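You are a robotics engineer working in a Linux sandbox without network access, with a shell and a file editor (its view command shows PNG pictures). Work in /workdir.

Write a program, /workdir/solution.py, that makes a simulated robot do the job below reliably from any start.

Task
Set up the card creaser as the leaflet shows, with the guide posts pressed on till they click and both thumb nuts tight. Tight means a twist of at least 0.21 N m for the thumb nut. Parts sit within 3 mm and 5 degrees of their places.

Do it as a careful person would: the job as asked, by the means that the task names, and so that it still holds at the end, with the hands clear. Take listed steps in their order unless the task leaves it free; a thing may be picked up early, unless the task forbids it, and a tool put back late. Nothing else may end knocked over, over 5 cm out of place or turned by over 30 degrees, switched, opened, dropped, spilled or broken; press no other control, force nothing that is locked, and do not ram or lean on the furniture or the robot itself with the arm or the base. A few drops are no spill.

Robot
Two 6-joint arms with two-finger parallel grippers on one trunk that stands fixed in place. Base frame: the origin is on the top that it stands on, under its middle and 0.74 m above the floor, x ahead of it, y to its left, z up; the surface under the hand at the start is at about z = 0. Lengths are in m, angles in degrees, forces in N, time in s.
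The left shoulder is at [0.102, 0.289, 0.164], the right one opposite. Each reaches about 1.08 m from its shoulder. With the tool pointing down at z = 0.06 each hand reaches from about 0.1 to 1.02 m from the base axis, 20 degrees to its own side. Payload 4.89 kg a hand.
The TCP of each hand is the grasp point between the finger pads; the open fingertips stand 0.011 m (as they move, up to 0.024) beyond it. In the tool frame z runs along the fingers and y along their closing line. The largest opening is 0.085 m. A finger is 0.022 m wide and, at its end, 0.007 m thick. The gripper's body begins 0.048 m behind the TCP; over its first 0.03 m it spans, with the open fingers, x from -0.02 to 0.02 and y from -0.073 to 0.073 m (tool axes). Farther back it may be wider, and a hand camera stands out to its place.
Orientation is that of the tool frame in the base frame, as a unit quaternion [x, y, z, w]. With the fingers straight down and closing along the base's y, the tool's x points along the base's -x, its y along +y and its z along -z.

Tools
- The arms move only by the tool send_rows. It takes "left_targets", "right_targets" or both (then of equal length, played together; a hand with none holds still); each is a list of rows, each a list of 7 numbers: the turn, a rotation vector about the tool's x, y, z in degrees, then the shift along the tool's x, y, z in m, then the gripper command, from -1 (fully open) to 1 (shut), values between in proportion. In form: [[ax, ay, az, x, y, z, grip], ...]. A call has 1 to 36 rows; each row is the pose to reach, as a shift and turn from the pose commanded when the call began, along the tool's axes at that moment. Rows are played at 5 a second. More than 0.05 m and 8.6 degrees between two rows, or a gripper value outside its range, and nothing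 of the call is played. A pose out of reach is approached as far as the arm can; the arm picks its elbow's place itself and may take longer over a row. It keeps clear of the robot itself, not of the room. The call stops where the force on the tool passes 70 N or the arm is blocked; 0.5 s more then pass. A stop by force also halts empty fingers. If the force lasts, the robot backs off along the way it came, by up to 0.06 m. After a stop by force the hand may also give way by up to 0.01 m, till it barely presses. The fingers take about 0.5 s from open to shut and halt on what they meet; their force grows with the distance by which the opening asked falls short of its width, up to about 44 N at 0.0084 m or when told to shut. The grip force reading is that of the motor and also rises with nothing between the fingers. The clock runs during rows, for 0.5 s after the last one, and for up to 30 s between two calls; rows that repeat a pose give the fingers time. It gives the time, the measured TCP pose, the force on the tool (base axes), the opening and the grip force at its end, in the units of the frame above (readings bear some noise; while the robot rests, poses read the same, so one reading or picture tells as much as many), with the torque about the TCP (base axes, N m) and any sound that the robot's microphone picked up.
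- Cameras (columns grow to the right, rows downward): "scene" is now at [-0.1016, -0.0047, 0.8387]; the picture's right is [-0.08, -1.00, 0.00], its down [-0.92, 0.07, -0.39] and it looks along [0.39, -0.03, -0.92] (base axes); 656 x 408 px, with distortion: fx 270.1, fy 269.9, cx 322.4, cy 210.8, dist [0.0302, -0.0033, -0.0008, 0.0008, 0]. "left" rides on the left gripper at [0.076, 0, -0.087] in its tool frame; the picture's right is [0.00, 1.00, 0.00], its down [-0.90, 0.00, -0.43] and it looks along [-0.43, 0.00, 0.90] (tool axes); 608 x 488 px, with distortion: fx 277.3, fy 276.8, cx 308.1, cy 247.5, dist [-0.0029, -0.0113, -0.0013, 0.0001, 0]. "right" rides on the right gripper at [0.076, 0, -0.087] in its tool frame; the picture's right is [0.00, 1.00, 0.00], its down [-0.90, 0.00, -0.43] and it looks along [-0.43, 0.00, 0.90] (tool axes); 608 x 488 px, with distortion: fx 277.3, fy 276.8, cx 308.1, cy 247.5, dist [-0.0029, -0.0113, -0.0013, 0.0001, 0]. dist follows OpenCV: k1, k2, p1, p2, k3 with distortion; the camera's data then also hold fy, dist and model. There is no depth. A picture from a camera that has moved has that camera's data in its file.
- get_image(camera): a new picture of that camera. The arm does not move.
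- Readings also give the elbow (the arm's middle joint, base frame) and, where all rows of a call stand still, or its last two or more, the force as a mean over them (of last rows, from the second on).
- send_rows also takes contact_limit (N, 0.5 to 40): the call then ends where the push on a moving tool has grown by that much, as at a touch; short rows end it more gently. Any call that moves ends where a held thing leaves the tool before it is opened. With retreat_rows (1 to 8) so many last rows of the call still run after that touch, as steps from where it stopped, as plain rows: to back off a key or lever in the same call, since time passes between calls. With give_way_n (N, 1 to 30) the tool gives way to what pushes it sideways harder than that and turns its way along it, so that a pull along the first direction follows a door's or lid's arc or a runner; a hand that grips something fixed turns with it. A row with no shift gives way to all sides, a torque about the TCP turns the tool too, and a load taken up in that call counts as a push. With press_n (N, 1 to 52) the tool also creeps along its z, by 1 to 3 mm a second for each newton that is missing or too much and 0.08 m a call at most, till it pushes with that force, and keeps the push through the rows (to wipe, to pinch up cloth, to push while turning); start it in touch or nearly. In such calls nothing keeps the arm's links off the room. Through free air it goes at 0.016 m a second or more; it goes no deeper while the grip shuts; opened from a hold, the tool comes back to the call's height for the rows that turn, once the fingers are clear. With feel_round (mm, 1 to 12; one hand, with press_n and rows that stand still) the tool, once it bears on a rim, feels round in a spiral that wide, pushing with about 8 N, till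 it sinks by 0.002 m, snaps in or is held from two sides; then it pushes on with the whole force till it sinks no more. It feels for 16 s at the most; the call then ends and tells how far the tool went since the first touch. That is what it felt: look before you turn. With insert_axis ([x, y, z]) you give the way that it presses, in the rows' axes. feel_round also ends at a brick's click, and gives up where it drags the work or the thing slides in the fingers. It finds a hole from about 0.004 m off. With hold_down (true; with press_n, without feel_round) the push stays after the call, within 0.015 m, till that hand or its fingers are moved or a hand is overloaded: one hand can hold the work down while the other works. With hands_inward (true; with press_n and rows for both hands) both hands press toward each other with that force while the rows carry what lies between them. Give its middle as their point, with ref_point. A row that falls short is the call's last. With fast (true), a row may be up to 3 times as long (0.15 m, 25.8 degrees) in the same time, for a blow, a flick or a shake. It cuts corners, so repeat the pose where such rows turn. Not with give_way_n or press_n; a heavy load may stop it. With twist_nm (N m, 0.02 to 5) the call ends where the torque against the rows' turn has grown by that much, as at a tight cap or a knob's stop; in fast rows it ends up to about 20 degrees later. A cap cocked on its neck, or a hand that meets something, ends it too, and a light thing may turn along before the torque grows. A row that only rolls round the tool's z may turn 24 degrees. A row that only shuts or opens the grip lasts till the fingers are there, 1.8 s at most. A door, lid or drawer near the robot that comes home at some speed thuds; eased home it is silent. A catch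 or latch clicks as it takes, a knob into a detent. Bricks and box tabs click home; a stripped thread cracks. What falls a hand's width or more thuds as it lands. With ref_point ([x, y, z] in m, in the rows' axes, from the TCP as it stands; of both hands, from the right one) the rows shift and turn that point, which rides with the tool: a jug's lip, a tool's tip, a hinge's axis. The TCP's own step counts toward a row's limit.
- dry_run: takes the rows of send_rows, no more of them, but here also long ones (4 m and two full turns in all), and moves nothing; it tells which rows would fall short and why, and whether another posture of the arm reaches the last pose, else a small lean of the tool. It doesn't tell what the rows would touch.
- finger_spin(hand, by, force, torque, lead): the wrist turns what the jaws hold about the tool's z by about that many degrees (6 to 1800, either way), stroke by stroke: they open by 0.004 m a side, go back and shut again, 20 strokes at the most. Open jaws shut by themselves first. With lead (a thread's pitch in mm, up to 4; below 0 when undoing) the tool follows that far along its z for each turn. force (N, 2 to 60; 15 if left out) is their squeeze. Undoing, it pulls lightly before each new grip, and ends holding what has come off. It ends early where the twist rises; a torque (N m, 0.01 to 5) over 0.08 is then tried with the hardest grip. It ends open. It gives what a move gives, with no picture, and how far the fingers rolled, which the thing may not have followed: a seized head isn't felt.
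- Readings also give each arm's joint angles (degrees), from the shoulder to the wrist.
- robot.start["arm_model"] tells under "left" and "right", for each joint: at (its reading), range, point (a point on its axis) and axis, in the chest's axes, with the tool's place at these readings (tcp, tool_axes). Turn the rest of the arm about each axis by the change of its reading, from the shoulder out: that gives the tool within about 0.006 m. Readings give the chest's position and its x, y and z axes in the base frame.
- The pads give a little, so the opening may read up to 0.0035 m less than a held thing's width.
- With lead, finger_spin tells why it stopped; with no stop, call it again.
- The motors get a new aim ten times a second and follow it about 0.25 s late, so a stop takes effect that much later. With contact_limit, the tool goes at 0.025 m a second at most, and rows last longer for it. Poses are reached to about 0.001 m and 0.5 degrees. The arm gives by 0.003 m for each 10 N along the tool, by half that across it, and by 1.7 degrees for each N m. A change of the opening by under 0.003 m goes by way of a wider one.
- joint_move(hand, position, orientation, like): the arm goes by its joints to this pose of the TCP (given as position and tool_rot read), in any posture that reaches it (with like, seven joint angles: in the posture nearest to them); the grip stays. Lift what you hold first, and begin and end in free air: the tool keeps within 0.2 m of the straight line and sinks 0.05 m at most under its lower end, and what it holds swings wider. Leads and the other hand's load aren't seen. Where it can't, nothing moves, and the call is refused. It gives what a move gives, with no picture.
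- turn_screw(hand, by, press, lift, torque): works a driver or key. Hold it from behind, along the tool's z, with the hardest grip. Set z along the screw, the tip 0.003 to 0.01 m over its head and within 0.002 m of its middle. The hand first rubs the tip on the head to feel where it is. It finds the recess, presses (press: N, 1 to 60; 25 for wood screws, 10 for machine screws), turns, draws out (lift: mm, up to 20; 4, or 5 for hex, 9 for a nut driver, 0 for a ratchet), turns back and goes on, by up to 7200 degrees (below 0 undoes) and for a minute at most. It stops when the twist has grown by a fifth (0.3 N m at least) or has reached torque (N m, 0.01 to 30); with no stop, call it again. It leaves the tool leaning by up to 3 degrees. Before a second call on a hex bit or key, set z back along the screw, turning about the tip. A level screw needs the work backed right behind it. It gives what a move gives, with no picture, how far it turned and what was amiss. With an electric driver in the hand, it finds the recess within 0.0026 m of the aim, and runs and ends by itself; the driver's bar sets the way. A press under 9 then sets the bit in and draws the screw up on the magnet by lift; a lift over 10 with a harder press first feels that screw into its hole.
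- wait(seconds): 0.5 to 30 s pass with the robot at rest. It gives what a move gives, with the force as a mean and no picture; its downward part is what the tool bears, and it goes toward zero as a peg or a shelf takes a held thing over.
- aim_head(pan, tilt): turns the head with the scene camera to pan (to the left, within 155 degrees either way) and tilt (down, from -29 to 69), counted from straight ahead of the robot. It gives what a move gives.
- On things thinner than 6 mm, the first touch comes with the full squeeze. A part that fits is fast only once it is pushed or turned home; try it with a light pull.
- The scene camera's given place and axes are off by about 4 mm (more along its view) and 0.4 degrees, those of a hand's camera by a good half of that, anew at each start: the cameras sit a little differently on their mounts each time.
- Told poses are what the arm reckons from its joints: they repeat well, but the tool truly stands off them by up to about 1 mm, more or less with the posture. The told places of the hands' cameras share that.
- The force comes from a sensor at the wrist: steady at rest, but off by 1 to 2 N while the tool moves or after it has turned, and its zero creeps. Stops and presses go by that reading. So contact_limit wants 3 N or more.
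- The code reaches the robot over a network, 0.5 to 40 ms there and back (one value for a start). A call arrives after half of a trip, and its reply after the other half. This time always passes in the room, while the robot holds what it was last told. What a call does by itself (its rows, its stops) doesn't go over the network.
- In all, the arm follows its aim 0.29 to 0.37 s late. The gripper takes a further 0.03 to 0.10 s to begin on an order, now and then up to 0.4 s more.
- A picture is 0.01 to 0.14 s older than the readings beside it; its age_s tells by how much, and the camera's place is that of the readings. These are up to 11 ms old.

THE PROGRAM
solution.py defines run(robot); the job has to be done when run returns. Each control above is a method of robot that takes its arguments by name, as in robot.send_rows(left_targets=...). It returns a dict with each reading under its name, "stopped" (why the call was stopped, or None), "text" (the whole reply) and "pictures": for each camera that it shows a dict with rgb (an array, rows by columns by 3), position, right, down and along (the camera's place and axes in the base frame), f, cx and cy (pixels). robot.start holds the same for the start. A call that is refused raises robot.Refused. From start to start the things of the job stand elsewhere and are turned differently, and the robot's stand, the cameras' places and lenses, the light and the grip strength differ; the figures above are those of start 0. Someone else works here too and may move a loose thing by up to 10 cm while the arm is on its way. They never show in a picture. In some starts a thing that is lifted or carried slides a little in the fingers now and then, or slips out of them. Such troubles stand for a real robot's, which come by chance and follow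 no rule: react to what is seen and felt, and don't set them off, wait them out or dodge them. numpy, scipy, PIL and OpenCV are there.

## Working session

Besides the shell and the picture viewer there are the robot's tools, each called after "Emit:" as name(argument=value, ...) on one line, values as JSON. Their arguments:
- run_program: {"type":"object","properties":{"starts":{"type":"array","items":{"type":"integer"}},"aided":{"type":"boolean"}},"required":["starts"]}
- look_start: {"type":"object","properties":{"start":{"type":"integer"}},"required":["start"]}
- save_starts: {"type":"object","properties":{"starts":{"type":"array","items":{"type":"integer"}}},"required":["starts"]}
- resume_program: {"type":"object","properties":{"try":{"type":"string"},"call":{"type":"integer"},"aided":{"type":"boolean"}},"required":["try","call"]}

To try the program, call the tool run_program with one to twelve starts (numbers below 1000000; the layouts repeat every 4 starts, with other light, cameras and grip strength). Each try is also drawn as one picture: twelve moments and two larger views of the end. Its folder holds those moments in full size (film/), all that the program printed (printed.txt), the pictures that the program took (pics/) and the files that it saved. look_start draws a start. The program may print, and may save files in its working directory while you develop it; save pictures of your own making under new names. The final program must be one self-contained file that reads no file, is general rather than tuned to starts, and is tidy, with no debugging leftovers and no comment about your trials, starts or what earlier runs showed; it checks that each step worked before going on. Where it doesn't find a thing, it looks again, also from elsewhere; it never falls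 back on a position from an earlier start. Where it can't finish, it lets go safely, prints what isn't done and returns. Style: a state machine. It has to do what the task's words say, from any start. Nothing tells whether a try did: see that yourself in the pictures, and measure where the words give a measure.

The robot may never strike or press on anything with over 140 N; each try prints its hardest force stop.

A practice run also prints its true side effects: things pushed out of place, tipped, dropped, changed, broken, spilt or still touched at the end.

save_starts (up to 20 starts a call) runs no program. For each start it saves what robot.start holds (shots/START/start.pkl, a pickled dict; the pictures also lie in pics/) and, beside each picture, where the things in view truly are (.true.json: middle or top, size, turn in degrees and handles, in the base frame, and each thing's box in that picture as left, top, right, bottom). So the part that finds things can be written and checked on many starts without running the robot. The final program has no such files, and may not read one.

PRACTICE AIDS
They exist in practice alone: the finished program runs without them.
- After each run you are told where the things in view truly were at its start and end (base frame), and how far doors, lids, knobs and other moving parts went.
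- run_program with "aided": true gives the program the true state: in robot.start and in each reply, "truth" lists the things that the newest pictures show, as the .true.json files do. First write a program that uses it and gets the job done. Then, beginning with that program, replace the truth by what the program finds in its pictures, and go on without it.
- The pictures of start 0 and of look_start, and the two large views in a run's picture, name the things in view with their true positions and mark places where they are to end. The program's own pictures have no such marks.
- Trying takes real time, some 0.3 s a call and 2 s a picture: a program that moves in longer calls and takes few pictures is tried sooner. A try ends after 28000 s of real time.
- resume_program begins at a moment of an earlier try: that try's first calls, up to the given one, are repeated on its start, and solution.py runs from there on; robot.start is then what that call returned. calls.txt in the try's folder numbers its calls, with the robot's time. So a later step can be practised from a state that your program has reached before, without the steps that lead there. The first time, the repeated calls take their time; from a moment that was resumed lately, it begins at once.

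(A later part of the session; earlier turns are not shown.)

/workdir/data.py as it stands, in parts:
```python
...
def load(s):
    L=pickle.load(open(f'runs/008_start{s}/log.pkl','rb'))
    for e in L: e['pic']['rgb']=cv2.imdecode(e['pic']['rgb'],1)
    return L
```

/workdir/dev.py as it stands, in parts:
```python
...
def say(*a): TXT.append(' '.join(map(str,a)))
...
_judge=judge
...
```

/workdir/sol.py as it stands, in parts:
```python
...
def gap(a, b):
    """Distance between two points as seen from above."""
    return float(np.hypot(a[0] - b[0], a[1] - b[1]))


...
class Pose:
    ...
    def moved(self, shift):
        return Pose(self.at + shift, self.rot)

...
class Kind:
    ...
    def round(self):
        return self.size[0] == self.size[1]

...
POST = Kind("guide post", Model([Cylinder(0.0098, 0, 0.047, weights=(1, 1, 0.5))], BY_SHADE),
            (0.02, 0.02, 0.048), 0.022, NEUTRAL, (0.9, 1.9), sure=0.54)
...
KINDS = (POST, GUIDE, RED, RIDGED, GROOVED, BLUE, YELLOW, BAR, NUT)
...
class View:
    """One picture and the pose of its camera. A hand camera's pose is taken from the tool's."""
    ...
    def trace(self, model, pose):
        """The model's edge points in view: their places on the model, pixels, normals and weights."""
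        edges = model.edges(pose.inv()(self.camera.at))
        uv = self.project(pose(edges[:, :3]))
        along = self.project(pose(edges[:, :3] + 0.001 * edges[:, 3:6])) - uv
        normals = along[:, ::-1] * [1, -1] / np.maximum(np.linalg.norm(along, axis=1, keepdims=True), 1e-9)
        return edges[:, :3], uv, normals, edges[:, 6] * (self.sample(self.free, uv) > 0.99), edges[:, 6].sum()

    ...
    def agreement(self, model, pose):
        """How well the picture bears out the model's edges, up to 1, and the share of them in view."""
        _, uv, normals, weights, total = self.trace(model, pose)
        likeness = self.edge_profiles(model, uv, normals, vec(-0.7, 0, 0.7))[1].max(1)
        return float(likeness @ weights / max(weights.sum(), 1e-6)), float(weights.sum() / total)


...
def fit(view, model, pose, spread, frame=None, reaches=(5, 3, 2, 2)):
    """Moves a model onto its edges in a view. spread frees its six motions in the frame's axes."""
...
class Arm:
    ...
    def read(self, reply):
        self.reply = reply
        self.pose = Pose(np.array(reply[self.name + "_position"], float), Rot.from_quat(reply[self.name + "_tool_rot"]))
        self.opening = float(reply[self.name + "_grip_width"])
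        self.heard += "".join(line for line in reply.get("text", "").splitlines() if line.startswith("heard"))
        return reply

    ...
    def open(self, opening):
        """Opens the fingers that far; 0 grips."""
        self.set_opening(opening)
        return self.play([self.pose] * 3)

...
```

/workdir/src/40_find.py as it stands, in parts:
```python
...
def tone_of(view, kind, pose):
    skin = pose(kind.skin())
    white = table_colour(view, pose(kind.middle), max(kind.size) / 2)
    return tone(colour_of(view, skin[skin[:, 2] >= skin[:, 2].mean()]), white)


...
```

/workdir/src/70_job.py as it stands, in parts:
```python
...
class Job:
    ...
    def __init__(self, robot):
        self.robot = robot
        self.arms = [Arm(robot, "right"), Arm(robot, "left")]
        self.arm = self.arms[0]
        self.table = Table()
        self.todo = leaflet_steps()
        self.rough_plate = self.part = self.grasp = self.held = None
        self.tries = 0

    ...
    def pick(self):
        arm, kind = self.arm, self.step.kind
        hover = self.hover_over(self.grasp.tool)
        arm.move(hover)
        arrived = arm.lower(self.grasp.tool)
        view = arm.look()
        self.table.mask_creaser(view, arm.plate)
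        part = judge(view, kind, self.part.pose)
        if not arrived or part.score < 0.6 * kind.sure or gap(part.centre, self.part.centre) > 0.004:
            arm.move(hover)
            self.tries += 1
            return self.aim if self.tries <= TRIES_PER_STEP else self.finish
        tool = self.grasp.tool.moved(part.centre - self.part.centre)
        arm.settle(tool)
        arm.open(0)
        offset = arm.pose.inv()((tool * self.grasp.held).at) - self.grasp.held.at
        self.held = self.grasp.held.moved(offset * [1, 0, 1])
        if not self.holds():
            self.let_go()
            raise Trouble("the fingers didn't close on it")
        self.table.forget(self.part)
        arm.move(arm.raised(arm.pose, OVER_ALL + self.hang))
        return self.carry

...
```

```bash
cd /workdir && cat src/40_find.py src/50_arm.py src/60_table.py; cat dev.py; cat build.sh; cat /tmp/hook.py
```

```text
# ---------------------------------------------------------------- finding things

GRID = 0.0015


@dataclass(eq=False)
class Sighting:
    kind: Kind
    pose: Pose
    score: float
    range: float = 0.0

    @property
    def centre(self):
        return self.pose(self.kind.middle)


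def likely_poses(view, model, rest, yaws, area, count):
    """Where in the area the model, lying as rest says and turned by one of the yaws, best suits the edges."""
    edges = model.edges(rest.inv()(UP * 50))
    points, tangents = rest(edges[:, :3]), rest.rot.apply(edges[:, 3:6])
    level = float(np.median(points[:, 2]))
    reach = int(np.abs(points[:, :2]).max() * 1.42 / GRID) + 3
    xs, ys = (np.arange(low - reach * GRID, high + reach * GRID, GRID) for low, high in area)
    flat, valid = view.from_above(xs, ys, level)
    dx, dy = (slope * np.float32(model.gains) for slope in slopes_of(flat))
    valid = cv2.erode(valid.astype(np.float32), np.ones((3, 3)))
    norm = valid / ((dx * dx + dy * dy).sum(2) + (0.7 * view.noise_floor(model, flat)) ** 2)
    lie = [np.float32(part.sum(2) * norm) for part in (dy * dy - dx * dx, -2 * dx * dy)]
    best, best_yaw = np.full(valid.shape, -1.0), np.zeros(valid.shape)
    for yaw in yaws:
        where = np.round(turn("z", yaw).apply(points)[:, 1::-1] / GRID).astype(int) + reach
        twice = 2 * (np.arctan2(tangents[:, 1], tangents[:, 0]) + np.radians(yaw))
        total = 0
        for image, wave in zip(lie, (np.cos(twice), np.sin(twice))):
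            kernel = np.zeros((2 * reach + 1,) * 2, np.float32)
            np.add.at(kernel, tuple(where.T), wave * edges[:, 6] / edges[:, 6].sum())
            total = total + cv2.filter2D(image, -1, cv2.GaussianBlur(kernel, (0, 0), 0.6))
        best_yaw[total > best] = yaw
        best = np.maximum(best, total)
    best[:reach] = best[-reach:] = best[:, :reach] = best[:, -reach:] = -1
    peaks = np.argwhere((best == maximum_filter(best, 9)) & (best > 0.22))
    peaks = sorted(map(tuple, peaks), key=lambda peak: -best[peak])[:count]
    return [Pose(vec(xs[j], ys[i], 0), turn("z", best_yaw[i, j])) * rest for i, j in peaks]


def colour_of(view, points):
    uv = view.project(points)
    uv = uv[view.sample(view.free, uv) > 0.99]
    return np.median(view.sample(view.image, uv), axis=0) + 1 if len(uv) else np.ones(3)


def table_colour(view, centre, radius):
    return colour_of(view, np.vstack([arc_edge(vec(*centre[:2], 0), radius + r, 1)[:, :3] for r in (0.012, 0.03, 0.05)]))


def tone(colour, white):
    """Brightness over that of white, and red-green and yellow-blue over brightness."""
    shade, red, yellow = TONES @ (colour / white)
    return shade, red / shade, yellow / shade


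def within(values, bounds):
    return all(low <= value <= high for value, (low, high) in zip(values, bounds))


def tone_of(view, kind, pose):
    skin = pose(kind.skin())
    white = table_colour(view, pose(kind.middle), max(kind.size) / 2)
    return tone(colour_of(view, skin[skin[:, 2] >= skin[:, 2].mean()]), white)


def has_colour(view, kind, pose):
    return within(tone_of(view, kind, pose), (kind.shade, *kind.hue))


def square(centre, half):
    return [(c - half, c + half) for c in centre[:2]]


def judge(view, kind, pose):
    """Fits a part that rests on the table to the view, from a pose near its own."""
    spins = not (kind.round and (pose.tilt < 10 or pose.tilt > 170))
    pose = fit(view, kind.model, pose, [0.003, 0.003, 0, 0, 0, 0.1 * spins], reaches=(3, 2, 2))
    score, share = view.agreement(kind.model, pose)
    plausible = share > 0.55 and has_colour(view, kind, pose)
    return Sighting(kind, pose, score * plausible * min(1.0, 0.55 + 0.6 * share),
                    float(np.linalg.norm(view.camera.at - pose.at)))


def overlap(view, a, b):
    """Whether two sightings claim much the same pixels."""
    hulls = [cv2.convexHull(np.float32(view.project(s.pose(s.kind.corners())))) for s in (a, b)]
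    return cv2.intersectConvexConvex(*hulls)[0] > 0.55 * min(map(cv2.contourArea, hulls))


def find_parts(view, kinds, area):
    """The parts of these kinds that stand in the area; of two readings of one thing, the better."""
    found = []
    for kind in kinds:
        yaws = [0] if kind.round else range(0, 180, 6)
        poses = likely_poses(view, kind.model, Pose(np.zeros(3)), yaws, area, 40)
        found += [judge(view, kind, pose) for pose in [pose for pose in poses if has_colour(view, kind, pose)][:10]]
    kept = []
    for sighting in sorted((s for s in found if s.score >= s.kind.sure), key=lambda s: -s.score):
        if not any(overlap(view, sighting, other) for other in kept):
            kept.append(sighting)
    return kept


def find_plate(view, area):
    """The plate's pose, turned by its amber dot; None where the view doesn't show it."""
    best, best_score = None, 0.3
    face = np.array([(x, y, PLATE_TOP) for x, y in rectangle(0.04, 0.055) + rectangle(0.068, 0.045)])
    for rough in likely_poses(view, PLATE, Pose(np.zeros(3)), range(0, 180, 4), area, 6):
        white = table_colour(view, rough.at, 1.3 * PLATE_HALF)
        turns = [rough * Pose(np.zeros(3), turn("z", 90 * k)) for k in range(4)]
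        amber = [tone(colour_of(view, pose(vec(0, DOT_Y, PLATE_TOP))), white)[2] for pose in turns]
        pose = fit(view, PLATE, turns[int(np.argmax(amber))], [0.005, 0.005, 0, 0, 0, 0.05])
        score = view.agreement(PLATE, pose)[0]
        if score > best_score and max(amber) > 0.25 and within(tone(colour_of(view, pose(face)), white)[1:], GREEN):
            best, best_score = pose, score
    return best


def calibrate(views, plate):
    """The plate's pose and the camera's mount that together explain views taken with the hand turned."""
    mount = CAMERA_MOUNT
    spread = np.r_[0.01, 0.01, 0, 0, 0, 0.1, [0.003] * 3, [0.002] * 3]
    for reach, models in [(r, [PLATE]) for r in (10, 6, 3)] + [(r, [PLATE, SHAFTS]) for r in (5, 3, 2, 2)]:
        matches = [(view, *view.match(model, plate, reach)) for view in views for model in models]

        def misfit(step):
            return np.concatenate([
                ((view.project(plate.nudged(step[:6])(points), view.tool * mount.nudged(step[6:])) - found) * normals).sum(1)
                for view, points, found, normals, _ in matches])

        step = solve(misfit, np.concatenate([match[-1] for match in matches]), spread, reach / 4)
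        plate, mount = plate.nudged(step[:6]), mount.nudged(step[6:])
        for view in views:
            view.camera = view.tool * mount
    return plate, mount


def find_held(view, kind, expected):
    """A held part's pose in the tool frame, or None; it may have slid and swung between the pads."""
    def fitted(start, spread):
        pose = fit(view, kind.model, view.tool * start, spread, view.tool.rot)
        return view.agreement(kind.model, pose)[0], view.tool.inv() * pose

    score, steady = fitted(expected, [0.002, 0.0003, 0, 0, 0, 0])
    starts = [expected.moved(vec(x, 0, z)) for x in (-0.004, 0, 0.004) for z in (-0.003, 0, 0.004, 0.008, 0.012)]
    slid_score, slid = max((fitted(start, [0.003, 0.0003, 0.003, 0, 0.05, 0]) for start in starts), key=lambda r: r[0])
    if max(score, slid_score) < 0.6 * kind.sure:
        return None
    return slid if slid_score > score + 0.06 else steady


# ---------------------------------------------------------------- the arms

OVER_ALL = 0.215                        # what is carried passes at this height, over the finished creaser
ROW_SHIFT, ROW_TURN = 0.045, 8.0


class Trouble(Exception):
    """Something didn't go as planned."""


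class Arm:
    OFFSET = 0.134                      # of the arm's plane from its base axis, toward the other arm
    NEAREST = 0.265                     # the wrist comes no nearer to the base axis

    def __init__(self, robot, name):
        self.robot, self.name = robot, name
        self.side = 1 if name == "left" else -1
        self.base = vec(0.06, 0.42 * self.side, 0)
        self.mount, self.plate = CAMERA_MOUNT, None
        self.grip, self.station, self.heard = -1.0, None, ""
        self.read(robot.start)

    def read(self, reply):
        self.reply = reply
        self.pose = Pose(np.array(reply[self.name + "_position"], float), Rot.from_quat(reply[self.name + "_tool_rot"]))
        self.opening = float(reply[self.name + "_grip_width"])
        self.heard += "".join(line for line in reply.get("text", "").splitlines() if line.startswith("heard"))
        return reply

    def wrist_reach(self, pose):
        return gap(pose(-0.27 * UP), self.base)

    def roll(self, pose):
        """The last joint's angle from the middle of its range, and the tool's yaw counted to match."""
        out = pose(-0.27 * UP) - self.base
        facing = heading(out) + self.side * np.degrees(np.arcsin(min(1, self.OFFSET / self.wrist_reach(pose))))
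        roll = wrap(heading(pose.rot.apply([0, 1, 0])) - 90 - facing)
        return roll, facing + roll

    def may_reach(self, pose):
        return self.wrist_reach(pose) > self.NEAREST and abs(self.roll(pose)[0]) < 166

    def path(self, goals, shift=ROW_SHIFT, angle=ROW_TURN):
        """Poses in even steps through the goals; the hand turns the way round that its last joint allows."""
        poses = []
        for a, b in zip([self.pose] + goals, goals):
            yaw_a, yaw_b = self.roll(a)[1], self.roll(b)[1]
            if abs(self.roll(a)[0]) > 166 and abs(wrap(yaw_b - yaw_a)) < 45:
                yaw_a = yaw_b - wrap(yaw_b - yaw_a)
            lean_a, lean_b = turn("z", -yaw_a) * a.rot, turn("z", -yaw_b) * b.rot
            tip = (lean_a.inv() * lean_b).as_rotvec()
            sweep = abs(yaw_b - yaw_a) + np.degrees(np.linalg.norm(tip))
            count = int(max(np.linalg.norm(b.at - a.at) / shift, sweep / angle)) + 1
            poses += [Pose(a.at + t * (b.at - a.at), turn("z", yaw_a + t * (yaw_b - yaw_a)) * lean_a * Rot.from_rotvec(t * tip))
                      for t in np.arange(1, count + 1) / count]
        return poses

    def rows(self, poses):
        steps = [self.pose.inv() * pose for pose in poses]
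        return {self.name + "_targets": [[*np.degrees(s.rot.as_rotvec()).tolist(), *s.at.tolist(), self.grip] for s in steps]}

    def play(self, poses, **options):
        for first in range(0, len(poses), 36):
            self.read(self.robot.send_rows(**self.rows(poses[first:first + 36]), **options))
            if self.reply["stopped"]:
                break
        return self.reply

    def off(self, goal):
        return np.linalg.norm(goal.at - self.pose.at), np.degrees((goal.rot * self.pose.rot.inv()).magnitude())

    def move(self, *goals):
        """Moves through free air."""
        self.play(self.path(list(goals)))
        if not self.reply["stopped"] and not within(self.off(goals[-1]), ((0, 0.003), (0, 2))):
            self.wait()
        if self.reply["stopped"] or not within(self.off(goals[-1]), ((0, 0.006), (0, 3))):
            raise Trouble(f"the {self.name} hand didn't get where it was sent")

    def settle(self, goal):
        """Takes out what a move left of its error."""
        for _ in range(3):
            if within(self.off(goal), ((0, 0.0003), (0, 0.3))):
                break
            self.play(self.path([goal]) + [goal])

    def lower(self, goal, shift=0.005, limit=5):
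        """Goes toward the goal till something is touched; tells whether it got there."""
        for _ in range(2):
            start = self.pose.at[2]
            self.play(self.path([goal], shift), contact_limit=limit)
            if not self.reply["stopped"] or self.off(goal)[0] < 0.001 or start - self.pose.at[2] < 0.001:
                break
        return self.pose.at[2] < goal.at[2] + 0.0015

    def press(self, force, rows=5, **options):
        down = self.pose.rot.inv().apply(-UP).tolist()
        return self.play([self.pose] * rows, press_n=force, insert_axis=down, **options)

    def set_opening(self, opening):
        self.grip = float(np.clip(1 - 2 * opening / FULL_OPENING, -1, 1))

    def open(self, opening):
        """Opens the fingers that far; 0 grips."""
        self.set_opening(opening)
        return self.play([self.pose] * 3)

    def wait(self):
        return self.read(self.robot.wait(seconds=0.5))

    def look(self):
        self.wait()
        picture = self.robot.get_image(camera=self.name)["pictures"][self.name]
        return View(picture, self.pose.at, self.mount, self.opening)

    def raised(self, pose, height):
        return Pose(vec(*pose.at[:2], max(pose.at[2], height)), pose.rot)

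    def route(self, goals, hang=0.03):
        """A way to the goals, over everything on the table, that the arm can follow; else None."""
        height = OVER_ALL + hang
        start, end = self.raised(self.pose, height), self.raised(goals[0], height)
        middle = self.plate.at if self.plate else vec(0.3, 0, 0)
        ways = [[start, end], [start, Pose(vec(middle[0] + 0.06, middle[1], height), end.rot), end]]
        if gap(self.pose.at, goals[0].at) < 0.01 and self.off(goals[0])[1] < 3:
            ways = [[]]
        for way in ways:
            if all(map(self.may_reach, way[1:] + goals)) and self.can_follow(way + goals):
                return way + goals
        return None

    def can_follow(self, goals):
        poses = self.path(goals, 0.12, 30)
        try:
            return "every row is in reach" in self.robot.dry_run(**self.rows(poses))["text"]
        except self.robot.Refused:
            return False

    def travel(self, goal, hang=0.03):
        way = self.route([goal], hang)
        if way is None:
            raise Trouble(f"the {self.name} arm finds no way to where it is needed")
        self.move(*way)

    def outpost(self, outward, reach, height):
        """A pose of the empty hand by the arm's own heading (outward is away from the other arm)."""
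        facing = turn("z", self.side * outward)
        return Pose(self.base + facing.apply([reach, -self.side * self.OFFSET, height]), tool_turn(self.side * outward))

    def stand_by(self, station):
        """Gets out of the way: "parked" at its own side, or "tucked" high up to free the table near its base."""
        parked = self.outpost(20, 0.34, 0.38)
        tuck = [self.outpost(20, 0.3, 0.68)] + [self.outpost(outward, 0.24, 0.7) for outward in (0, -20, -45)]
        if self.station == "tucked" and station != "tucked":
            self.move(*tuck[::-1], parked)
        elif self.station is None:
            self.move(*(self.route([parked]) or [self.raised(self.pose, parked.at[2]), parked]))
        if station == "tucked" and self.station != "tucked":
            self.move(*tuck)
        self.station = station


# ---------------------------------------------------------------- what stands where

WORK_AREA = [(-0.02, 0.58), (-0.48, 0.52)]
ROBOT_FEET = [pillar((0, 0), 0.05, 0.06), pillar((0.06, 0.42), 0.078, 0.1), pillar((0.06, -0.42), 0.078, 0.1)]


def column_of(kind, pose):
    corners = pose(kind.corners())
    top = corners[:, 2].max()
    if kind.round and abs(pose.tilt - 90) > 80:
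        return pillar(pose.at, kind.size[0] / 2, top)
    middle, sides, angle = cv2.minAreaRect(np.float32(corners[:, :2]))
    return Column(Pose(vec(*middle, 0), turn("z", angle)), tuple(np.divide(sides, 2)), 0.0, top)


class Table:
    """The loose parts as last seen, and the steps that are done."""

    def __init__(self):
        self.loose, self.done = [], []

    def fixed(self, plate):
        return (ROBOT_FEET + [Column(plate, (PLATE_HALF, PLATE_HALF), 0.0, 0.026)]
                + [pillar(plate(vec(0, y, 0)), SHAFT_RADIUS, STUD_TOP) for y in (SHAFT_Y, -SHAFT_Y)]
                + [column_of(step.kind, plate * step.seat) for step in self.done])

    def obstacles(self, plate, but=None):
        return self.fixed(plate) + [column_of(part.kind, part.pose) for part in self.loose if part is not but]

    def mask_creaser(self, view, plate):
        view.cover(plate(np.array([(*xy, z) for xy in rectangle(PLATE_HALF, PLATE_HALF) for z in (0, PLATE_TOP)])))
        for y in (SHAFT_Y, -SHAFT_Y):
            view.cover(plate(np.array([(dx, y + dy, z) for dx, dy in rectangle(0.008, 0.008) for z in (0, STUD_TOP)])))
        for step in self.done:
            view.cover((plate * step.seat)(step.kind.corners()))

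    def note(self, view, plate, area, kinds):
        """Brings the loose parts in the area up to date from a view, and gives those that it shows."""
        self.mask_creaser(view, plate)
        fixed = self.fixed(plate)
        seen = [part for part in find_parts(view, kinds, area) if clearance(part.centre[None], fixed) > 0.006]
        for old in list(self.loose):
            rivals = [new for new in seen if gap(new.centre, old.centre) < 0.4 * (new.kind.size[1] + old.kind.size[1])]
            if any(new.range > old.range + 0.1 and (new.kind is not old.kind or gap(new.centre, old.centre) < 0.004)
                   for new in rivals):
                seen = [new for new in seen if new not in rivals]
            elif rivals or self.is_gone(view, old, seen):
                self.loose.remove(old)
        self.loose += seen
        return seen

    @staticmethod
    def is_gone(view, part, seen):
        again = judge(view, part.kind, part.pose)
        return (again.range < max(0.3, part.range) and view.agreement(part.kind.model, part.pose)[1] > 0.85
                and again.score < 0.7 * part.kind.sure and not any(overlap(view, part, other) for other in seen))

    def forget(self, part):
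        self.loose = [other for other in self.loose if other is not part]


# ================= development logging only =================
import pickle, time, traceback
np.set_printoptions(precision=4, suppress=True, linewidth=200)
LOG=[]; TXT=[]; CUR={'state':None,'truth':None,'job':None}
def say(*a): TXT.append(' '.join(map(str,a)))
_print=print
def print(*a):
    say(">>",*a)
    if not str(a[0]).endswith(": done"): _print(str(a[0])[:90])
class Proxy:
    def __init__(s,r): s._r=r; s.start=r.start; s.Refused=r.Refused; s.t=0; s.n=0
    def __getattr__(s,name):
        f=getattr(s._r,name)
        def call(**kw):
            try: rep=f(**kw)
            except s.Refused as e: say('  REFUSED',name,e); raise
            s.n+=1
            j=CUR['job']
            if name=='get_image':
                p=dict(rep['pictures'][kw['camera']]); p['rgb']=cv2.imencode('.png',p['rgb'])[1]
                a=[a for a in j.arms if a.name==kw['camera']]
                e=dict(state=CUR['state'],step=str(j.todo[0]) if j.todo else None,cam=kw['camera'],pic=p,truth=rep.get('truth'),t=s.t,ndone=len(j.table.done))
                P=lambda q: None if q is None else (q.at,q.rot.as_quat())
                if a: a=a[0]; e.update(tcp=a.pose.at,opening=a.opening,mount=P(a.mount),plate=P(a.plate),held=P(j.held),part=None if j.part is None else P(j.part.pose))
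                LOG.append(e); say('  #%d pic'%s.n,len(LOG)-1)
            elif name=='dry_run':
                if 'every row' not in rep['text']: say('  dry:',rep['text'][:150].replace('\n',' | '))
            elif name!='wait':
                s.t=rep['time_s']; n='left' if 'left_targets' in kw or kw.get('hand')=='left' else 'right'
                std=('time_s','left','right','chest','head','stops so','truth')
                ex=[l[:110] for l in rep['text'].split('\n') if not l.startswith(std)]
                o={k:v for k,v in kw.items() if 'targets' not in k and k not in('insert_axis','hand')}
                R=Rot.from_quat(rep[n+'_tool_rot'])
                say('  #%d'%s.n,s.t,n[0],len(kw.get(n+'_targets',[])),o or '',rep[n+'_position'],'yaw %.1f tilt %.1f'%(wrap(heading(R.apply([0,1,0]))-90),180-Pose(0,R).tilt),'F',rep.get(n+'_mean force',rep[n+'_ft_force']),'Tz',rep[n+'_ft_torque'][2],'w',rep[n+'_grip_width'],ex or '')
            return rep
        return call
def _wrap(name):
    f=getattr(Job,name)
    def g(self):
        CUR['state']=name; say('==',name,self.todo[0] if self.todo else '',self.tries)
        if name in('approach','aim','pick') and self.part: say('  part',self.part.centre,'tilt %.0f'%self.part.pose.tilt,'%.2f'%self.part.score)
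        r=f(self)
        if name=='check': say('  CHECK',getattr(self,'checked',None))
        if name in('calibrate_hands','search'):
            for p in self.table.loose: say('    map',p.kind.name,p.centre,'%.0f %.0f %.2f %.2f'%(p.pose.yaw,p.pose.tilt,p.score,p.range))
            for a in self.arms:
                if a.plate: say('    plate',a.name,a.plate.at,'%.2f'%a.plate.yaw,a.mount.at-CAMERA_MOUNT.at)
        return r
    setattr(Job,name,g)
for _n in 'locate_plate calibrate_hands search choose approach aim pick carry set_down lost fit_part draw_back tighten check finish prove_tight review push_home'.split():
    if hasattr(Job,_n): _wrap(_n)
_fh=find_held
def find_held(view,kind,expected,*a):
    r=_fh(view,kind,expected,*a)
    say('  HELD',kind.name,expected.at*1000,None if r is None else ((r.at-expected.at)*1000,'swing %.1f'%(180-r.tilt),np.round(view.agreement(kind.model,view.tool*r),2)))
    return r
_judge=judge
def judge(view,kind,pose):
    r=_judge(view,kind,pose)
    if CUR['state']=='pick': say('  JUDGE %.2f'%r.score,(r.pose.at-pose.at)*1000,np.round(view.agreement(kind.model,r.pose),2),np.round(tone_of(view,kind,r.pose),2))
    return r
def run(robot):
    j=CUR['job']=Job(Proxy(robot))
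    if 'HOOK' in globals(): HOOK(j)
    try: j.run()
    except Exception: say(traceback.format_exc()); _print(traceback.format_exc()[-120:])
    open('log.txt','w').write('\n'.join(TXT)); pickle.dump(LOG,open('log.pkl','wb'))
#!/bin/bash
# usage: build.sh [extra dev files...]
cd /workdir; cat src/[0-9]*.py > sol.py; cat sol.py "$@" > solution.py
def HOOK(j): j.todo=j.todo[:4]
```

```bash
cd /workdir && cat > lg.py <<'EOF'
import pickle, sys, cv2, numpy as np
from sol import *
np.set_printoptions(precision=4, suppress=True, linewidth=200)
def PP(q): return None if q is None else Pose(np.array(q[0]), Rot.from_quat(q[1]))
_c={}
def log(run):
    if run not in _c:
        import glob
        _c[run]=pickle.load(open(glob.glob('/workdir/runs/%s*/log.pkl'%run)[0] if '_' not in run else '/workdir/runs/%s/log.pkl'%run,'rb'))
    return _c[run]
def pic(e):
    p=dict(e['pic']); p['rgb']=cv2.imdecode(p['rgb'],1); return p
def view(e):
    return View(pic(e), e['tcp'], PP(e['mount']), e['opening']) if 'tcp' in e else View(pic(e))
def draw(e, models=(), crop=None, scale=2, label=None):
    v=view(e); im=cv2.resize(pic(e)['rgb'][...,::-1].copy(),None,fx=scale,fy=scale,interpolation=cv2.INTER_CUBIC)
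    for m,pose,col in models:
        _,uv,n,w,_=v.trace(m,pose)
        for p,ww in zip(uv,w):
            if ww>0: cv2.circle(im,tuple(np.round((p+0.5)*scale-0.5).astype(int)),1,col,-1)
    if crop: x0,y0,x1,y1=[int(c*scale) for c in crop]; im=im[y0:y1,x0:x1]
    if 'tcp' in e: im=im[::-1,::-1].copy()
    if label: cv2.putText(im,label,(3,14),0,0.45,(0,0,255),1)
    return im
def sheet(ims, cols=3, name='v/a.png'):
    h=max(i.shape[0] for i in ims); w=max(i.shape[1] for i in ims)
    ims=[cv2.copyMakeBorder(i,0,h-i.shape[0],0,w-i.shape[1],0) for i in ims]
    while len(ims)%cols: ims.append(np.zeros_like(ims[0]))
    cv2.imwrite('/workdir/'+name,np.vstack([np.hstack(ims[i:i+cols]) for i in range(0,len(ims),cols)]))
def kind_of(e): return [k for k in KINDS if e['step'].startswith(k.name)][0]
EOF
python3 -c "
from lg import *
L=log('011_start20')
sheet([draw(L[i],[(POST.model,PP(L[i]['part']),(0,0,255))],scale=1) for i in (8,9)],2)
"; tail -8 runs/011_start20/log.txt | cut -c1-200
```

```text
  #117 137.9 r 1  [0.3416, -0.2337, 0.1147] yaw 90.0 tilt 0.1 F [-0.3, -0.5, -0.3] Tz -0.01 w 0.0363 
  #118 141.3 r 14 {'contact_limit': 5} [0.3417, -0.2329, 0.0456] yaw 90.0 tilt 0.1 F [0.2, 0.0, 0.3] Tz 0.02 w 0.0363 
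  #120 pic 25
  JUDGE 0.00 [-0.1989 -0.1008  0.    ] [0.7 1. ] [0.8  0.01 0.03]
  #121 143.4 r 2  [0.3421, -0.2329, 0.115] yaw 90.0 tilt 0.2 F [0.3, 0.1, -0.2] Tz 0.0 w 0.0363 
== finish guide post on the black side 10
>> not done: guide post on the black side, guide post on the amber side, card guide, red spacer on the amber side
  #123 147.6 r 18  [0.426, -0.4104, 0.3797] yaw -19.7 tilt 0.2 F [2.9, -3.0, -4.8] Tz 0.11 w 0.0363 
```

View /workdir/v/a.png

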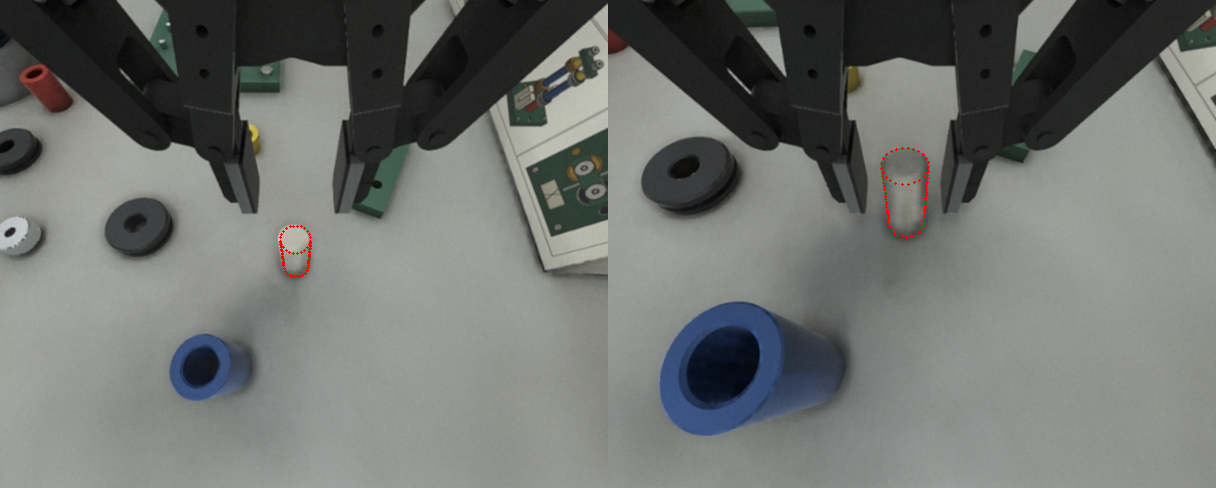

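```bash
cd /workdir && python3 - <<'EOF'
import re
p='src/40_find.py'; s=open(p).read()
s=s.replace('''def judge(view, kind, pose):
    """Fits a part that rests on the table to the view, from a pose near its own."""
    spins = not (kind.round and (pose.tilt < 10 or pose.tilt > 170))
    pose = fit(view, kind.model, pose, [0.003, 0.003, 0, 0, 0, 0.1 * spins], reaches=(3, 2, 2))
    score, share = view.agreement(kind.model, pose)
''','''def fit_resting(view, kind, pose):
    """Fits a part that rests on the table to the view, from a pose near its own."""
    spins = not (kind.round and (pose.tilt < 10 or pose.tilt > 170))
    return fit(view, kind.model, pose, [0.003, 0.003, 0, 0, 0, 0.1 * spins], reaches=(3, 2, 2))


def judge(view, kind, pose):
    """Rates the guess that such a part rests about there, by its edges and its colour."""
    pose = fit_resting(view, kind, pose)
    score, share = view.agreement(kind.model, pose)
''')
open(p,'w').write(s)
p='src/70_job.py'; s=open(p).read()
s=s.replace('''        part = judge(view, kind, self.part.pose)
        if not arrived or part.score < 0.6 * kind.sure or gap(part.centre, self.part.centre) > 0.004:
''','''        pose = fit_resting(view, kind, self.part.pose)
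        shift = pose(kind.middle) - self.part.centre
        if not arrived or view.agreement(kind.model, pose)[0] < 0.6 * kind.sure or np.linalg.norm(shift) > 0.004:
''').replace("tool = self.grasp.tool.moved(part.centre - self.part.centre)","tool = self.grasp.tool.moved(shift)")
s=s.replace("self.rough_plate = self.part = self.grasp = self.held = None","self.rough_plate = self.part = self.grasp = self.held = self.seat = None")
open(p,'w').write(s)
p='dev.py'; s=open(p).read()
s=s.replace('''_judge=judge
def judge(view,kind,pose):
    r=_judge(view,kind,pose)
    if CUR['state']=='pick': say('  JUDGE %.2f'%r.score,(r.pose.at-pose.at)*1000,np.round(view.agreement(kind.model,r.pose),2),np.round(tone_of(view,kind,r.pose),2))
''','''_fr=fit_resting
def fit_resting(view,kind,pose):
    r=_fr(view,kind,pose)
    if CUR['state']=='pick': say('  JUDGE',(r.at-pose.at)*1000,np.round(view.agreement(kind.model,r),2))
''')
s=s.replace("if 'every row' not in rep['text']: say('  dry:',rep['text'][:150].replace('\\n',' | '))","if 'every row' not in rep['text']: say('  dry:',re.sub(r'row \\d+(, \\d+)+ ','',rep['text'])[:130].replace('\\n',' | '))").replace("import pickle, time","import re, pickle, time")
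open(p,'w').write(s)
EOF
./build.sh dev.py /tmp/hook.py; python3 -c "import solution"
```

```text
(no output)
```

Emit:
run_program(starts=[20], aided=true)

```text
start 20: the program ran to its end; ended at 212 s after 137 calls; force stops 0; side effects: creaser post0 is still touched; creaser post1 is still touched; picture: runs/012_start20/film.png
truly, at the start (base frame, m): red spacer middle [0.313, 0.21, 0.019], turned -97.0 degrees; ridged wheel middle [0.114, 0.239, 0.007], turned -68.0 degrees; blue spacer middle [0.338, 0.328, 0.034], turned -90.0 degrees; ridged wheel middle [0.276, 0.272, 0.007], turned -84.0 degrees; yellow spacer middle [0.361, 0.061, 0.009], turned -104.0 degrees; red spacer middle [0.084, -0.046, 0.019], turned -122.0 degrees; grooved wheel middle [0.068, -0.119, 0.007], turned -103.0 degrees; blue spacer middle [0.301, -0.308, 0.034], turned -114.0 degrees; grooved wheel middle [0.216, -0.203, 0.007], turned -121.0 degrees; yellow spacer middle [0.295, -0.111, 0.009], turned -122.0 degrees; card guide middle [0.44, 0.124, 0.023], turned -105.0 degrees; bridge bar middle [0.424, -0.14, 0.006], turned -115.0 degrees; guide post middle [0.199, 0.246, 0.024], turned -89.0 degrees; guide post middle [0.343, -0.232, 0.024], turned -93.0 degrees; thumb nut middle [0.12, -0.213, 0.009], turned -70.0 degrees; leaflet middle [0.646, -0.035, 0.133], turned -93.0 degrees
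truly, at the end (base frame, m): red spacer middle [0.313, 0.21, 0.019], turned -97.0 degrees; ridged wheel middle [0.114, 0.239, 0.007], turned -68.0 degrees; blue spacer middle [0.338, 0.328, 0.034], turned -90.0 degrees; ridged wheel middle [0.276, 0.272, 0.007], turned -84.0 degrees; yellow spacer middle [0.361, 0.061, 0.009], turned -104.0 degrees; red spacer middle [0.084, -0.046, 0.019], turned -122.0 degrees; grooved wheel middle [0.068, -0.119, 0.007], turned -103.0 degrees; blue spacer middle [0.301, -0.308, 0.034], turned -114.0 degrees; grooved wheel middle [0.216, -0.203, 0.007], turned -121.0 degrees; yellow spacer middle [0.295, -0.111, 0.009], turned -122.0 degrees; card guide middle [0.44, 0.124, 0.023], turned -105.0 degrees; bridge bar middle [0.424, -0.14, 0.006], turned -115.0 degrees; guide post middle [0.421, -0.408, 0.361], turned -62.0 degrees; thumb nut middle [0.19, 0.333, 0.009], turned -66.0 degrees; guide post middle [0.44, -0.415, 0.359], turned -35.0 degrees; thumb nut middle [0.12, -0.213, 0.009], turned -70.0 degrees
guide post on the amber side: it didn't go on, trying again
guide post on the amber side: there is no free spot to put it down
not done: guide post on the amber side, card guide, red spacer on the amber side
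```

```bash
cd /workdir && cat > show.sh <<'EOF'
#!/bin/bash
# show.sh run [from-pattern]
sed -n '/== choose/,$p' runs/$1/log.txt | grep -v 'dry:' | cut -c1-${W:-230}
EOF
chmod +x show.sh; ./show.sh 012_start20
```

```text
== choose guide post on the black side 0
== approach guide post on the black side 1
  part [ 0.3421 -0.2331  0.024 ] tilt 0 0.58
  #52 81.4 r 16  [0.3423, -0.2338, 0.1158] yaw 90.2 tilt 0.4 F [-2.5, 2.1, 4.0] Tz -0.07 w 0.0363 
== aim guide post on the black side 1
  part [ 0.3421 -0.2331  0.024 ] tilt 0 0.58
  #54 pic 10
== pick guide post on the black side 1
  part [ 0.3419 -0.233   0.024 ] tilt 0 0.65
  #56 83.5 r 1  [0.3421, -0.2326, 0.1148] yaw 90.0 tilt 0.2 F [-2.6, 2.5, 4.3] Tz -0.07 w 0.0363 
  #57 86.9 r 14 {'contact_limit': 5} [0.3415, -0.2325, 0.0454] yaw 90.0 tilt 0.4 F [0.2, -0.1, -0.3] Tz 0.0 w 0.0363 
  #59 pic 11
  JUDGE [-0.0751  0.0202  0.    ] [0.65 1.  ]
  #60 89.0 r 2  [0.3416, -0.2336, 0.0454] yaw 90.0 tilt 0.2 F [0.1, 0.1, -0.4] Tz 0.0 w 0.0363 
  #61 90.0 r 2  [0.3426, -0.2325, 0.0455] yaw 90.0 tilt 0.2 F [-0.1, 0.2, -0.4] Tz 0.0 w 0.0363 
  #62 91.0 r 2  [0.3414, -0.2327, 0.0455] yaw 90.0 tilt 0.4 F [0.3, -0.1, -0.2] Tz 0.0 w 0.0363 
  #63 92.4 r 3  [0.3415, -0.2335, 0.0455] yaw 90.0 tilt 0.4 F [0.31, 0.0, 0.08] Tz 0.01 w 0.02 
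  #64 94.0 r 5  [0.3411, -0.2339, 0.2614] yaw 90.0 tilt 0.3 F [-0.1, -0.2, -1.0] Tz -0.01 w 0.02 
== carry guide post on the black side 1
  #66 96.4 r 9  [0.3017, 0.0378, 0.2623] yaw 77.9 tilt 0.3 F [0.1, -0.4, -1.3] Tz 0.01 w 0.02 
  #68 pic 12
  HELD guide post [-0.6178  0.     45.4993] (array([-0.0166,  0.0547,  0.    ]), 'swing 0.0', array([0.33, 0.57]))
  #70 98.3 r 1  [0.3009, 0.0375, 0.2604] yaw 77.9 tilt 0.4 F [0.2, -0.2, -1.1] Tz 0.0 w 0.02 
  #72 pic 13
  HELD guide post [-0.6344  0.0547 45.4993] (array([-0.0299,  0.017 ,  0.    ]), 'swing 0.0', array([0.32, 0.57]))
== fit_part guide post on the black side 1
  #73 100.4 r 2  [0.3009, 0.0375, 0.2603] yaw 77.9 tilt 0.2 F [0.6, -0.2, -1.3] Tz 0.01 w 0.02 
  #74 108.2 r 36 {'contact_limit': 5} [0.3001, 0.0374, 0.081] yaw 78.4 tilt 0.5 F [-0.4, 0.0, 0.3] Tz 0.01 w 0.02 
  #75 109.0 r 1 {'contact_limit': 5} [0.3009, 0.0384, 0.077] yaw 77.9 tilt 0.3 F [0.3, -0.2, -0.1] Tz 0.0 w 0.02 
  #76 110.0 r 2  [0.301, 0.0377, 0.0771] yaw 77.9 tilt 0.3 F [0.3, 0.0, 0.0] Tz -0.01 w 0.02 
  #77 111.0 r 2  [0.3011, 0.0374, 0.0759] yaw 77.9 tilt 0.3 F [0.1, 0.1, -0.2] Tz -0.01 w 0.02 
  #78 112.0 r 2  [0.3012, 0.0377, 0.0769] yaw 77.8 tilt 0.5 F [-0.3, 0.1, -0.5] Tz 0.0 w 0.02 
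  #80 pic 14
  HELD guide post [-0.6643  0.0717 45.4993] (array([-0.2858,  0.1418,  0.    ]), 'swing 0.0', array([0.58, 0.56]))
  #81 114.1 r 2  [0.3011, 0.0377, 0.0768] yaw 77.9 tilt 0.2 F [-0.3, 0.1, -0.5] Tz -0.01 w 0.02 
  #82 115.1 r 2  [0.301, 0.0375, 0.0757] yaw 77.9 tilt 0.3 F [0.2, -0.1, -0.8] Tz 0.0 w 0.02 
  #83 116.1 r 2  [0.301, 0.0376, 0.0765] yaw 78.4 tilt 0.3 F [0.1, 0.1, -0.8] Tz -0.01 w 0.02 
  #84 118.2 r 11 {'contact_limit': 4} [0.3004, 0.0372, 0.067] yaw 77.9 tilt 0.2 F [-0.5, 0.7, -0.4] Tz 0.0 w 0.02 ['stopped in row 8 (right hand): the force on the tool changed by as much as was asked; the commanded pose now l']
  #85 120.0 r 6 {'contact_limit': 4} [0.3002, 0.0375, 0.0598] yaw 77.9 tilt 0.2 F [0.3, 1.8, -3.1] Tz 0.0 w 0.02 ['heard: snap', 'stopped in row 6 (right hand): the force on the tool changed by as much as was asked; the commanded 
  #86 121.4 r 3  [0.3014, 0.0365, 0.0607] yaw 77.9 tilt 0.2 F [-0.01, 0.51, -0.54] Tz -0.01 w 0.0285 
  #87 123.0 r 5  [0.301, 0.0362, 0.2449] yaw 77.9 tilt 0.2 F [0.1, 0.2, -0.2] Tz 0.01 w 0.0285 
== check guide post on the black side 1
  #88 124.6 r 2  [0.2911, -0.0122, 0.2448] yaw 77.9 tilt 0.2 F [-0.1, 0.3, 0.0] Tz -0.01 w 0.0851 
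  #90 pic 15
>> guide post on the black side: done
  CHECK ((0.9533825168916917, 1.0), array([-0.0802, -0.2197,  0.8927]))
== choose guide post on the amber side 0
== approach guide post on the amber side 1
  part [0.1985 0.2447 0.024 ] tilt 0 0.61
  #92 129.3 r 15  [0.427, -0.4103, 0.3795] yaw -20.0 tilt 0.5 F [2.6, -2.9, -4.1] Tz 0.07 w 0.0851 
  #93 133.5 l 18  [0.134, 0.1548, 0.6998] yaw -44.9 tilt 0.1 F [-1.2, 2.1, -0.7] Tz 0.06 w 0.0851 
  #95 138.7 r 20  [0.1976, 0.2429, 0.1116] yaw -44.7 tilt 0.5 F [3.4, -3.9, -5.2] Tz 0.1 w 0.0363 
== aim guide post on the amber side 1
  part [0.1985 0.2447 0.024 ] tilt 0 0.61
  #98 pic 16
== pick guide post on the amber side 1
  part [0.1981 0.2448 0.024 ] tilt 0 0.66
  #100 141.9 r 1  [0.1985, 0.2449, 0.1144] yaw -45.2 tilt 0.2 F [3.7, -4.0, -5.6] Tz 0.09 w 0.0363 
  #101 145.3 r 14 {'contact_limit': 5} [0.1975, 0.2452, 0.0452] yaw -45.2 tilt 0.2 F [0.4, 0.1, 0.3] Tz 0.0 w 0.0363 
  #103 pic 17
  JUDGE [0.2101 0.4431 0.    ] [0.73 1.  ]
  #104 147.3 r 2  [0.1984, 0.245, 0.0451] yaw -44.7 tilt 0.2 F [0.1, 0.3, 0.5] Tz 0.02 w 0.0363 
  #105 148.3 r 2  [0.1984, 0.2449, 0.0462] yaw -45.2 tilt 0.4 F [-0.1, 0.2, 0.1] Tz 0.01 w 0.0363 
  #106 149.3 r 2  [0.1984, 0.2452, 0.045] yaw -45.2 tilt 0.2 F [0.1, 0.2, 0.2] Tz 0.02 w 0.0363 
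  #107 150.9 r 3  [0.1984, 0.2452, 0.045] yaw -45.2 tilt 0.2 F [-0.1, 0.04, 0.47] Tz 0.03 w 0.0196 
  #108 152.5 r 5  [0.1977, 0.2453, 0.2619] yaw -45.2 tilt 0.3 F [0.0, -0.1, -0.1] Tz 0.01 w 0.0196 
== carry guide post on the amber side 1
  #110 154.5 r 7  [0.3022, 0.0599, 0.2592] yaw -79.3 tilt 0.4 F [0.9, -0.4, -1.3] Tz 0.03 w 0.0196 
  #112 pic 18
  HELD guide post [-0.0273  0.     45.    ] (array([-0.1711, -0.0429, -0.    ]), 'swing 0.0', array([0.42, 0.53]))
== fit_part guide post on the amber side 1
  #113 156.7 r 2  [0.3011, 0.0591, 0.2591] yaw -79.3 tilt 0.3 F [0.9, -0.8, -1.1] Tz 0.05 w 0.0196 
  #114 157.7 r 2  [0.301, 0.0599, 0.2599] yaw -79.8 tilt 0.1 F [0.9, -0.8, -1.4] Tz 0.03 w 0.0196 
  #115 158.7 r 2  [0.3008, 0.0603, 0.2588] yaw -79.8 tilt 0.3 F [0.7, -1.0, -1.5] Tz 0.03 w 0.0196 
  #116 166.5 r 36 {'contact_limit': 5} [0.3019, 0.0587, 0.0816] yaw -79.3 tilt 0.2 F [-1.2, 2.3, 1.3] Tz -0.01 w 0.0196 
  #117 167.3 r 1 {'contact_limit': 5} [0.3018, 0.0598, 0.0756] yaw -79.3 tilt 0.3 F [0.2, -0.1, -0.2] Tz -0.02 w 0.0196 
  #118 168.3 r 2  [0.3012, 0.0597, 0.0755] yaw -79.8 tilt 0.2 F [-0.2, 0.2, -0.7] Tz -0.01 w 0.0196 
  #119 169.3 r 2  [0.3002, 0.0597, 0.0762] yaw -79.8 tilt 0.2 F [-0.1, -0.1, -0.8] Tz 0.0 w 0.0196 
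  #120 170.3 r 2  [0.301, 0.0598, 0.0762] yaw -79.3 tilt 0.3 F [-0.3, 0.1, -0.3] Tz 0.0 w 0.0196 
  #122 pic 19
  HELD guide post [-0.1984 -0.0429 45.    ] (array([ 2.3292, -0.0735, -5.9428]), 'swing 5.3', array([0.6 , 0.44]))
  #123 172.4 r 2  [0.3022, 0.0578, 0.0727] yaw -81.1 tilt 3.2 F [-1.6, 17.0, 5.1] Tz -1.02 w 0.0196 
  #124 173.4 r 2  [0.3024, 0.0581, 0.0729] yaw -81.4 tilt 3.7 F [-1.2, 33.6, 11.4] Tz -1.95 w 0.0196 
  #125 174.4 r 2  [0.3024, 0.0582, 0.073] yaw -81.3 tilt 3.7 F [-2.1, 51.4, 15.8] Tz -2.98 w 0.0196 
  #126 175.4 r 12 {'contact_limit': 4} [0.3029, 0.058, 0.0725] yaw -81.4 tilt 3.7 F [1.2, 3.1, 0.3] Tz -0.15 w 0.0196 ['stopped in row 2 (right hand): the force on the tool changed by as much as was asked; the commanded pose now l
  #127 177.4 r 7 {'press_n': 16} [0.301, 0.0587, 0.0593] yaw -81.3 tilt 4.0 F [-2.76, 3.31, 6.24] Tz 0.08 w 0.0196 ['heard: snap']
  #128 194.2 r 3 {'press_n': 20, 'feel_round': 3} [0.3011, 0.06, 0.0578] yaw -84.5 tilt 2.4 F [-0.33, 0.85, 7.57] Tz 1.3 w 0.02 ['the right tool went since the first touch: [0.0001, 0.0013, -0.0014]']
  #129 200.4 r 3 {'press_n': 20, 'feel_round': 5} [0.2992, 0.0517, 0.0575] yaw -88.2 tilt 3.9 F [-1.03, -3.44, 8.28] Tz -0.02 w 0.0196 ['the right tool went since the first touch: [-0.002, -0.0085, -0.0002]', 'heard: pop', 'stoppe
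== draw_back guide post on the amber side 1
>> guide post on the amber side: it didn't go on, trying again
  #130 202.0 r 5  [0.2981, 0.0523, 0.2532] yaw -88.2 tilt 4.1 F [-0.2, -0.2, -0.6] Tz -0.01 w 0.0196 ['heard: pop']
== carry guide post on the amber side 2
  #132 203.4 r 4  [0.3014, 0.0545, 0.2543] yaw -91.6 tilt 5.2 F [0.1, -0.4, -0.6] Tz 0.01 w 0.0196 
  #134 pic 20
  HELD guide post [ 2.1308 -0.1164 39.0572] (array([ 9.4054, -0.1966, -4.2888]), 'swing 0.7', array([0.59, 0.4 ]))
== set_down guide post on the amber side 2
>> guide post on the amber side: there is no free spot to put it down
== finish guide post on the amber side 3
>> not done: guide post on the amber side, card guide, red spacer on the amber side
  #136 208.0 r 14  [0.4264, -0.411, 0.3788] yaw -19.9 tilt 0.3 F [-1.6, 2.2, 2.2] Tz -0.06 w 0.0196 
  #137 212.4 l 19  [0.425, 0.4105, 0.3795] yaw 20.0 tilt 0.3 F [0.8, -1.1, 0.9] Tz 0.01 w 0.0851 
```

```bash
cd /workdir && python3 -c "
from lg import *
L=log('012_start20')
sheet([draw(L[i],[(POST.model,view(L[i]).tool*PP(L[i]['held']),(0,0,255))] if L[i]['held'] else [],crop=(200,200,420,420),scale=2,label=str(i)) for i in (12,14,15,18,19,20)],3)
"
```

```text
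(no output)
```

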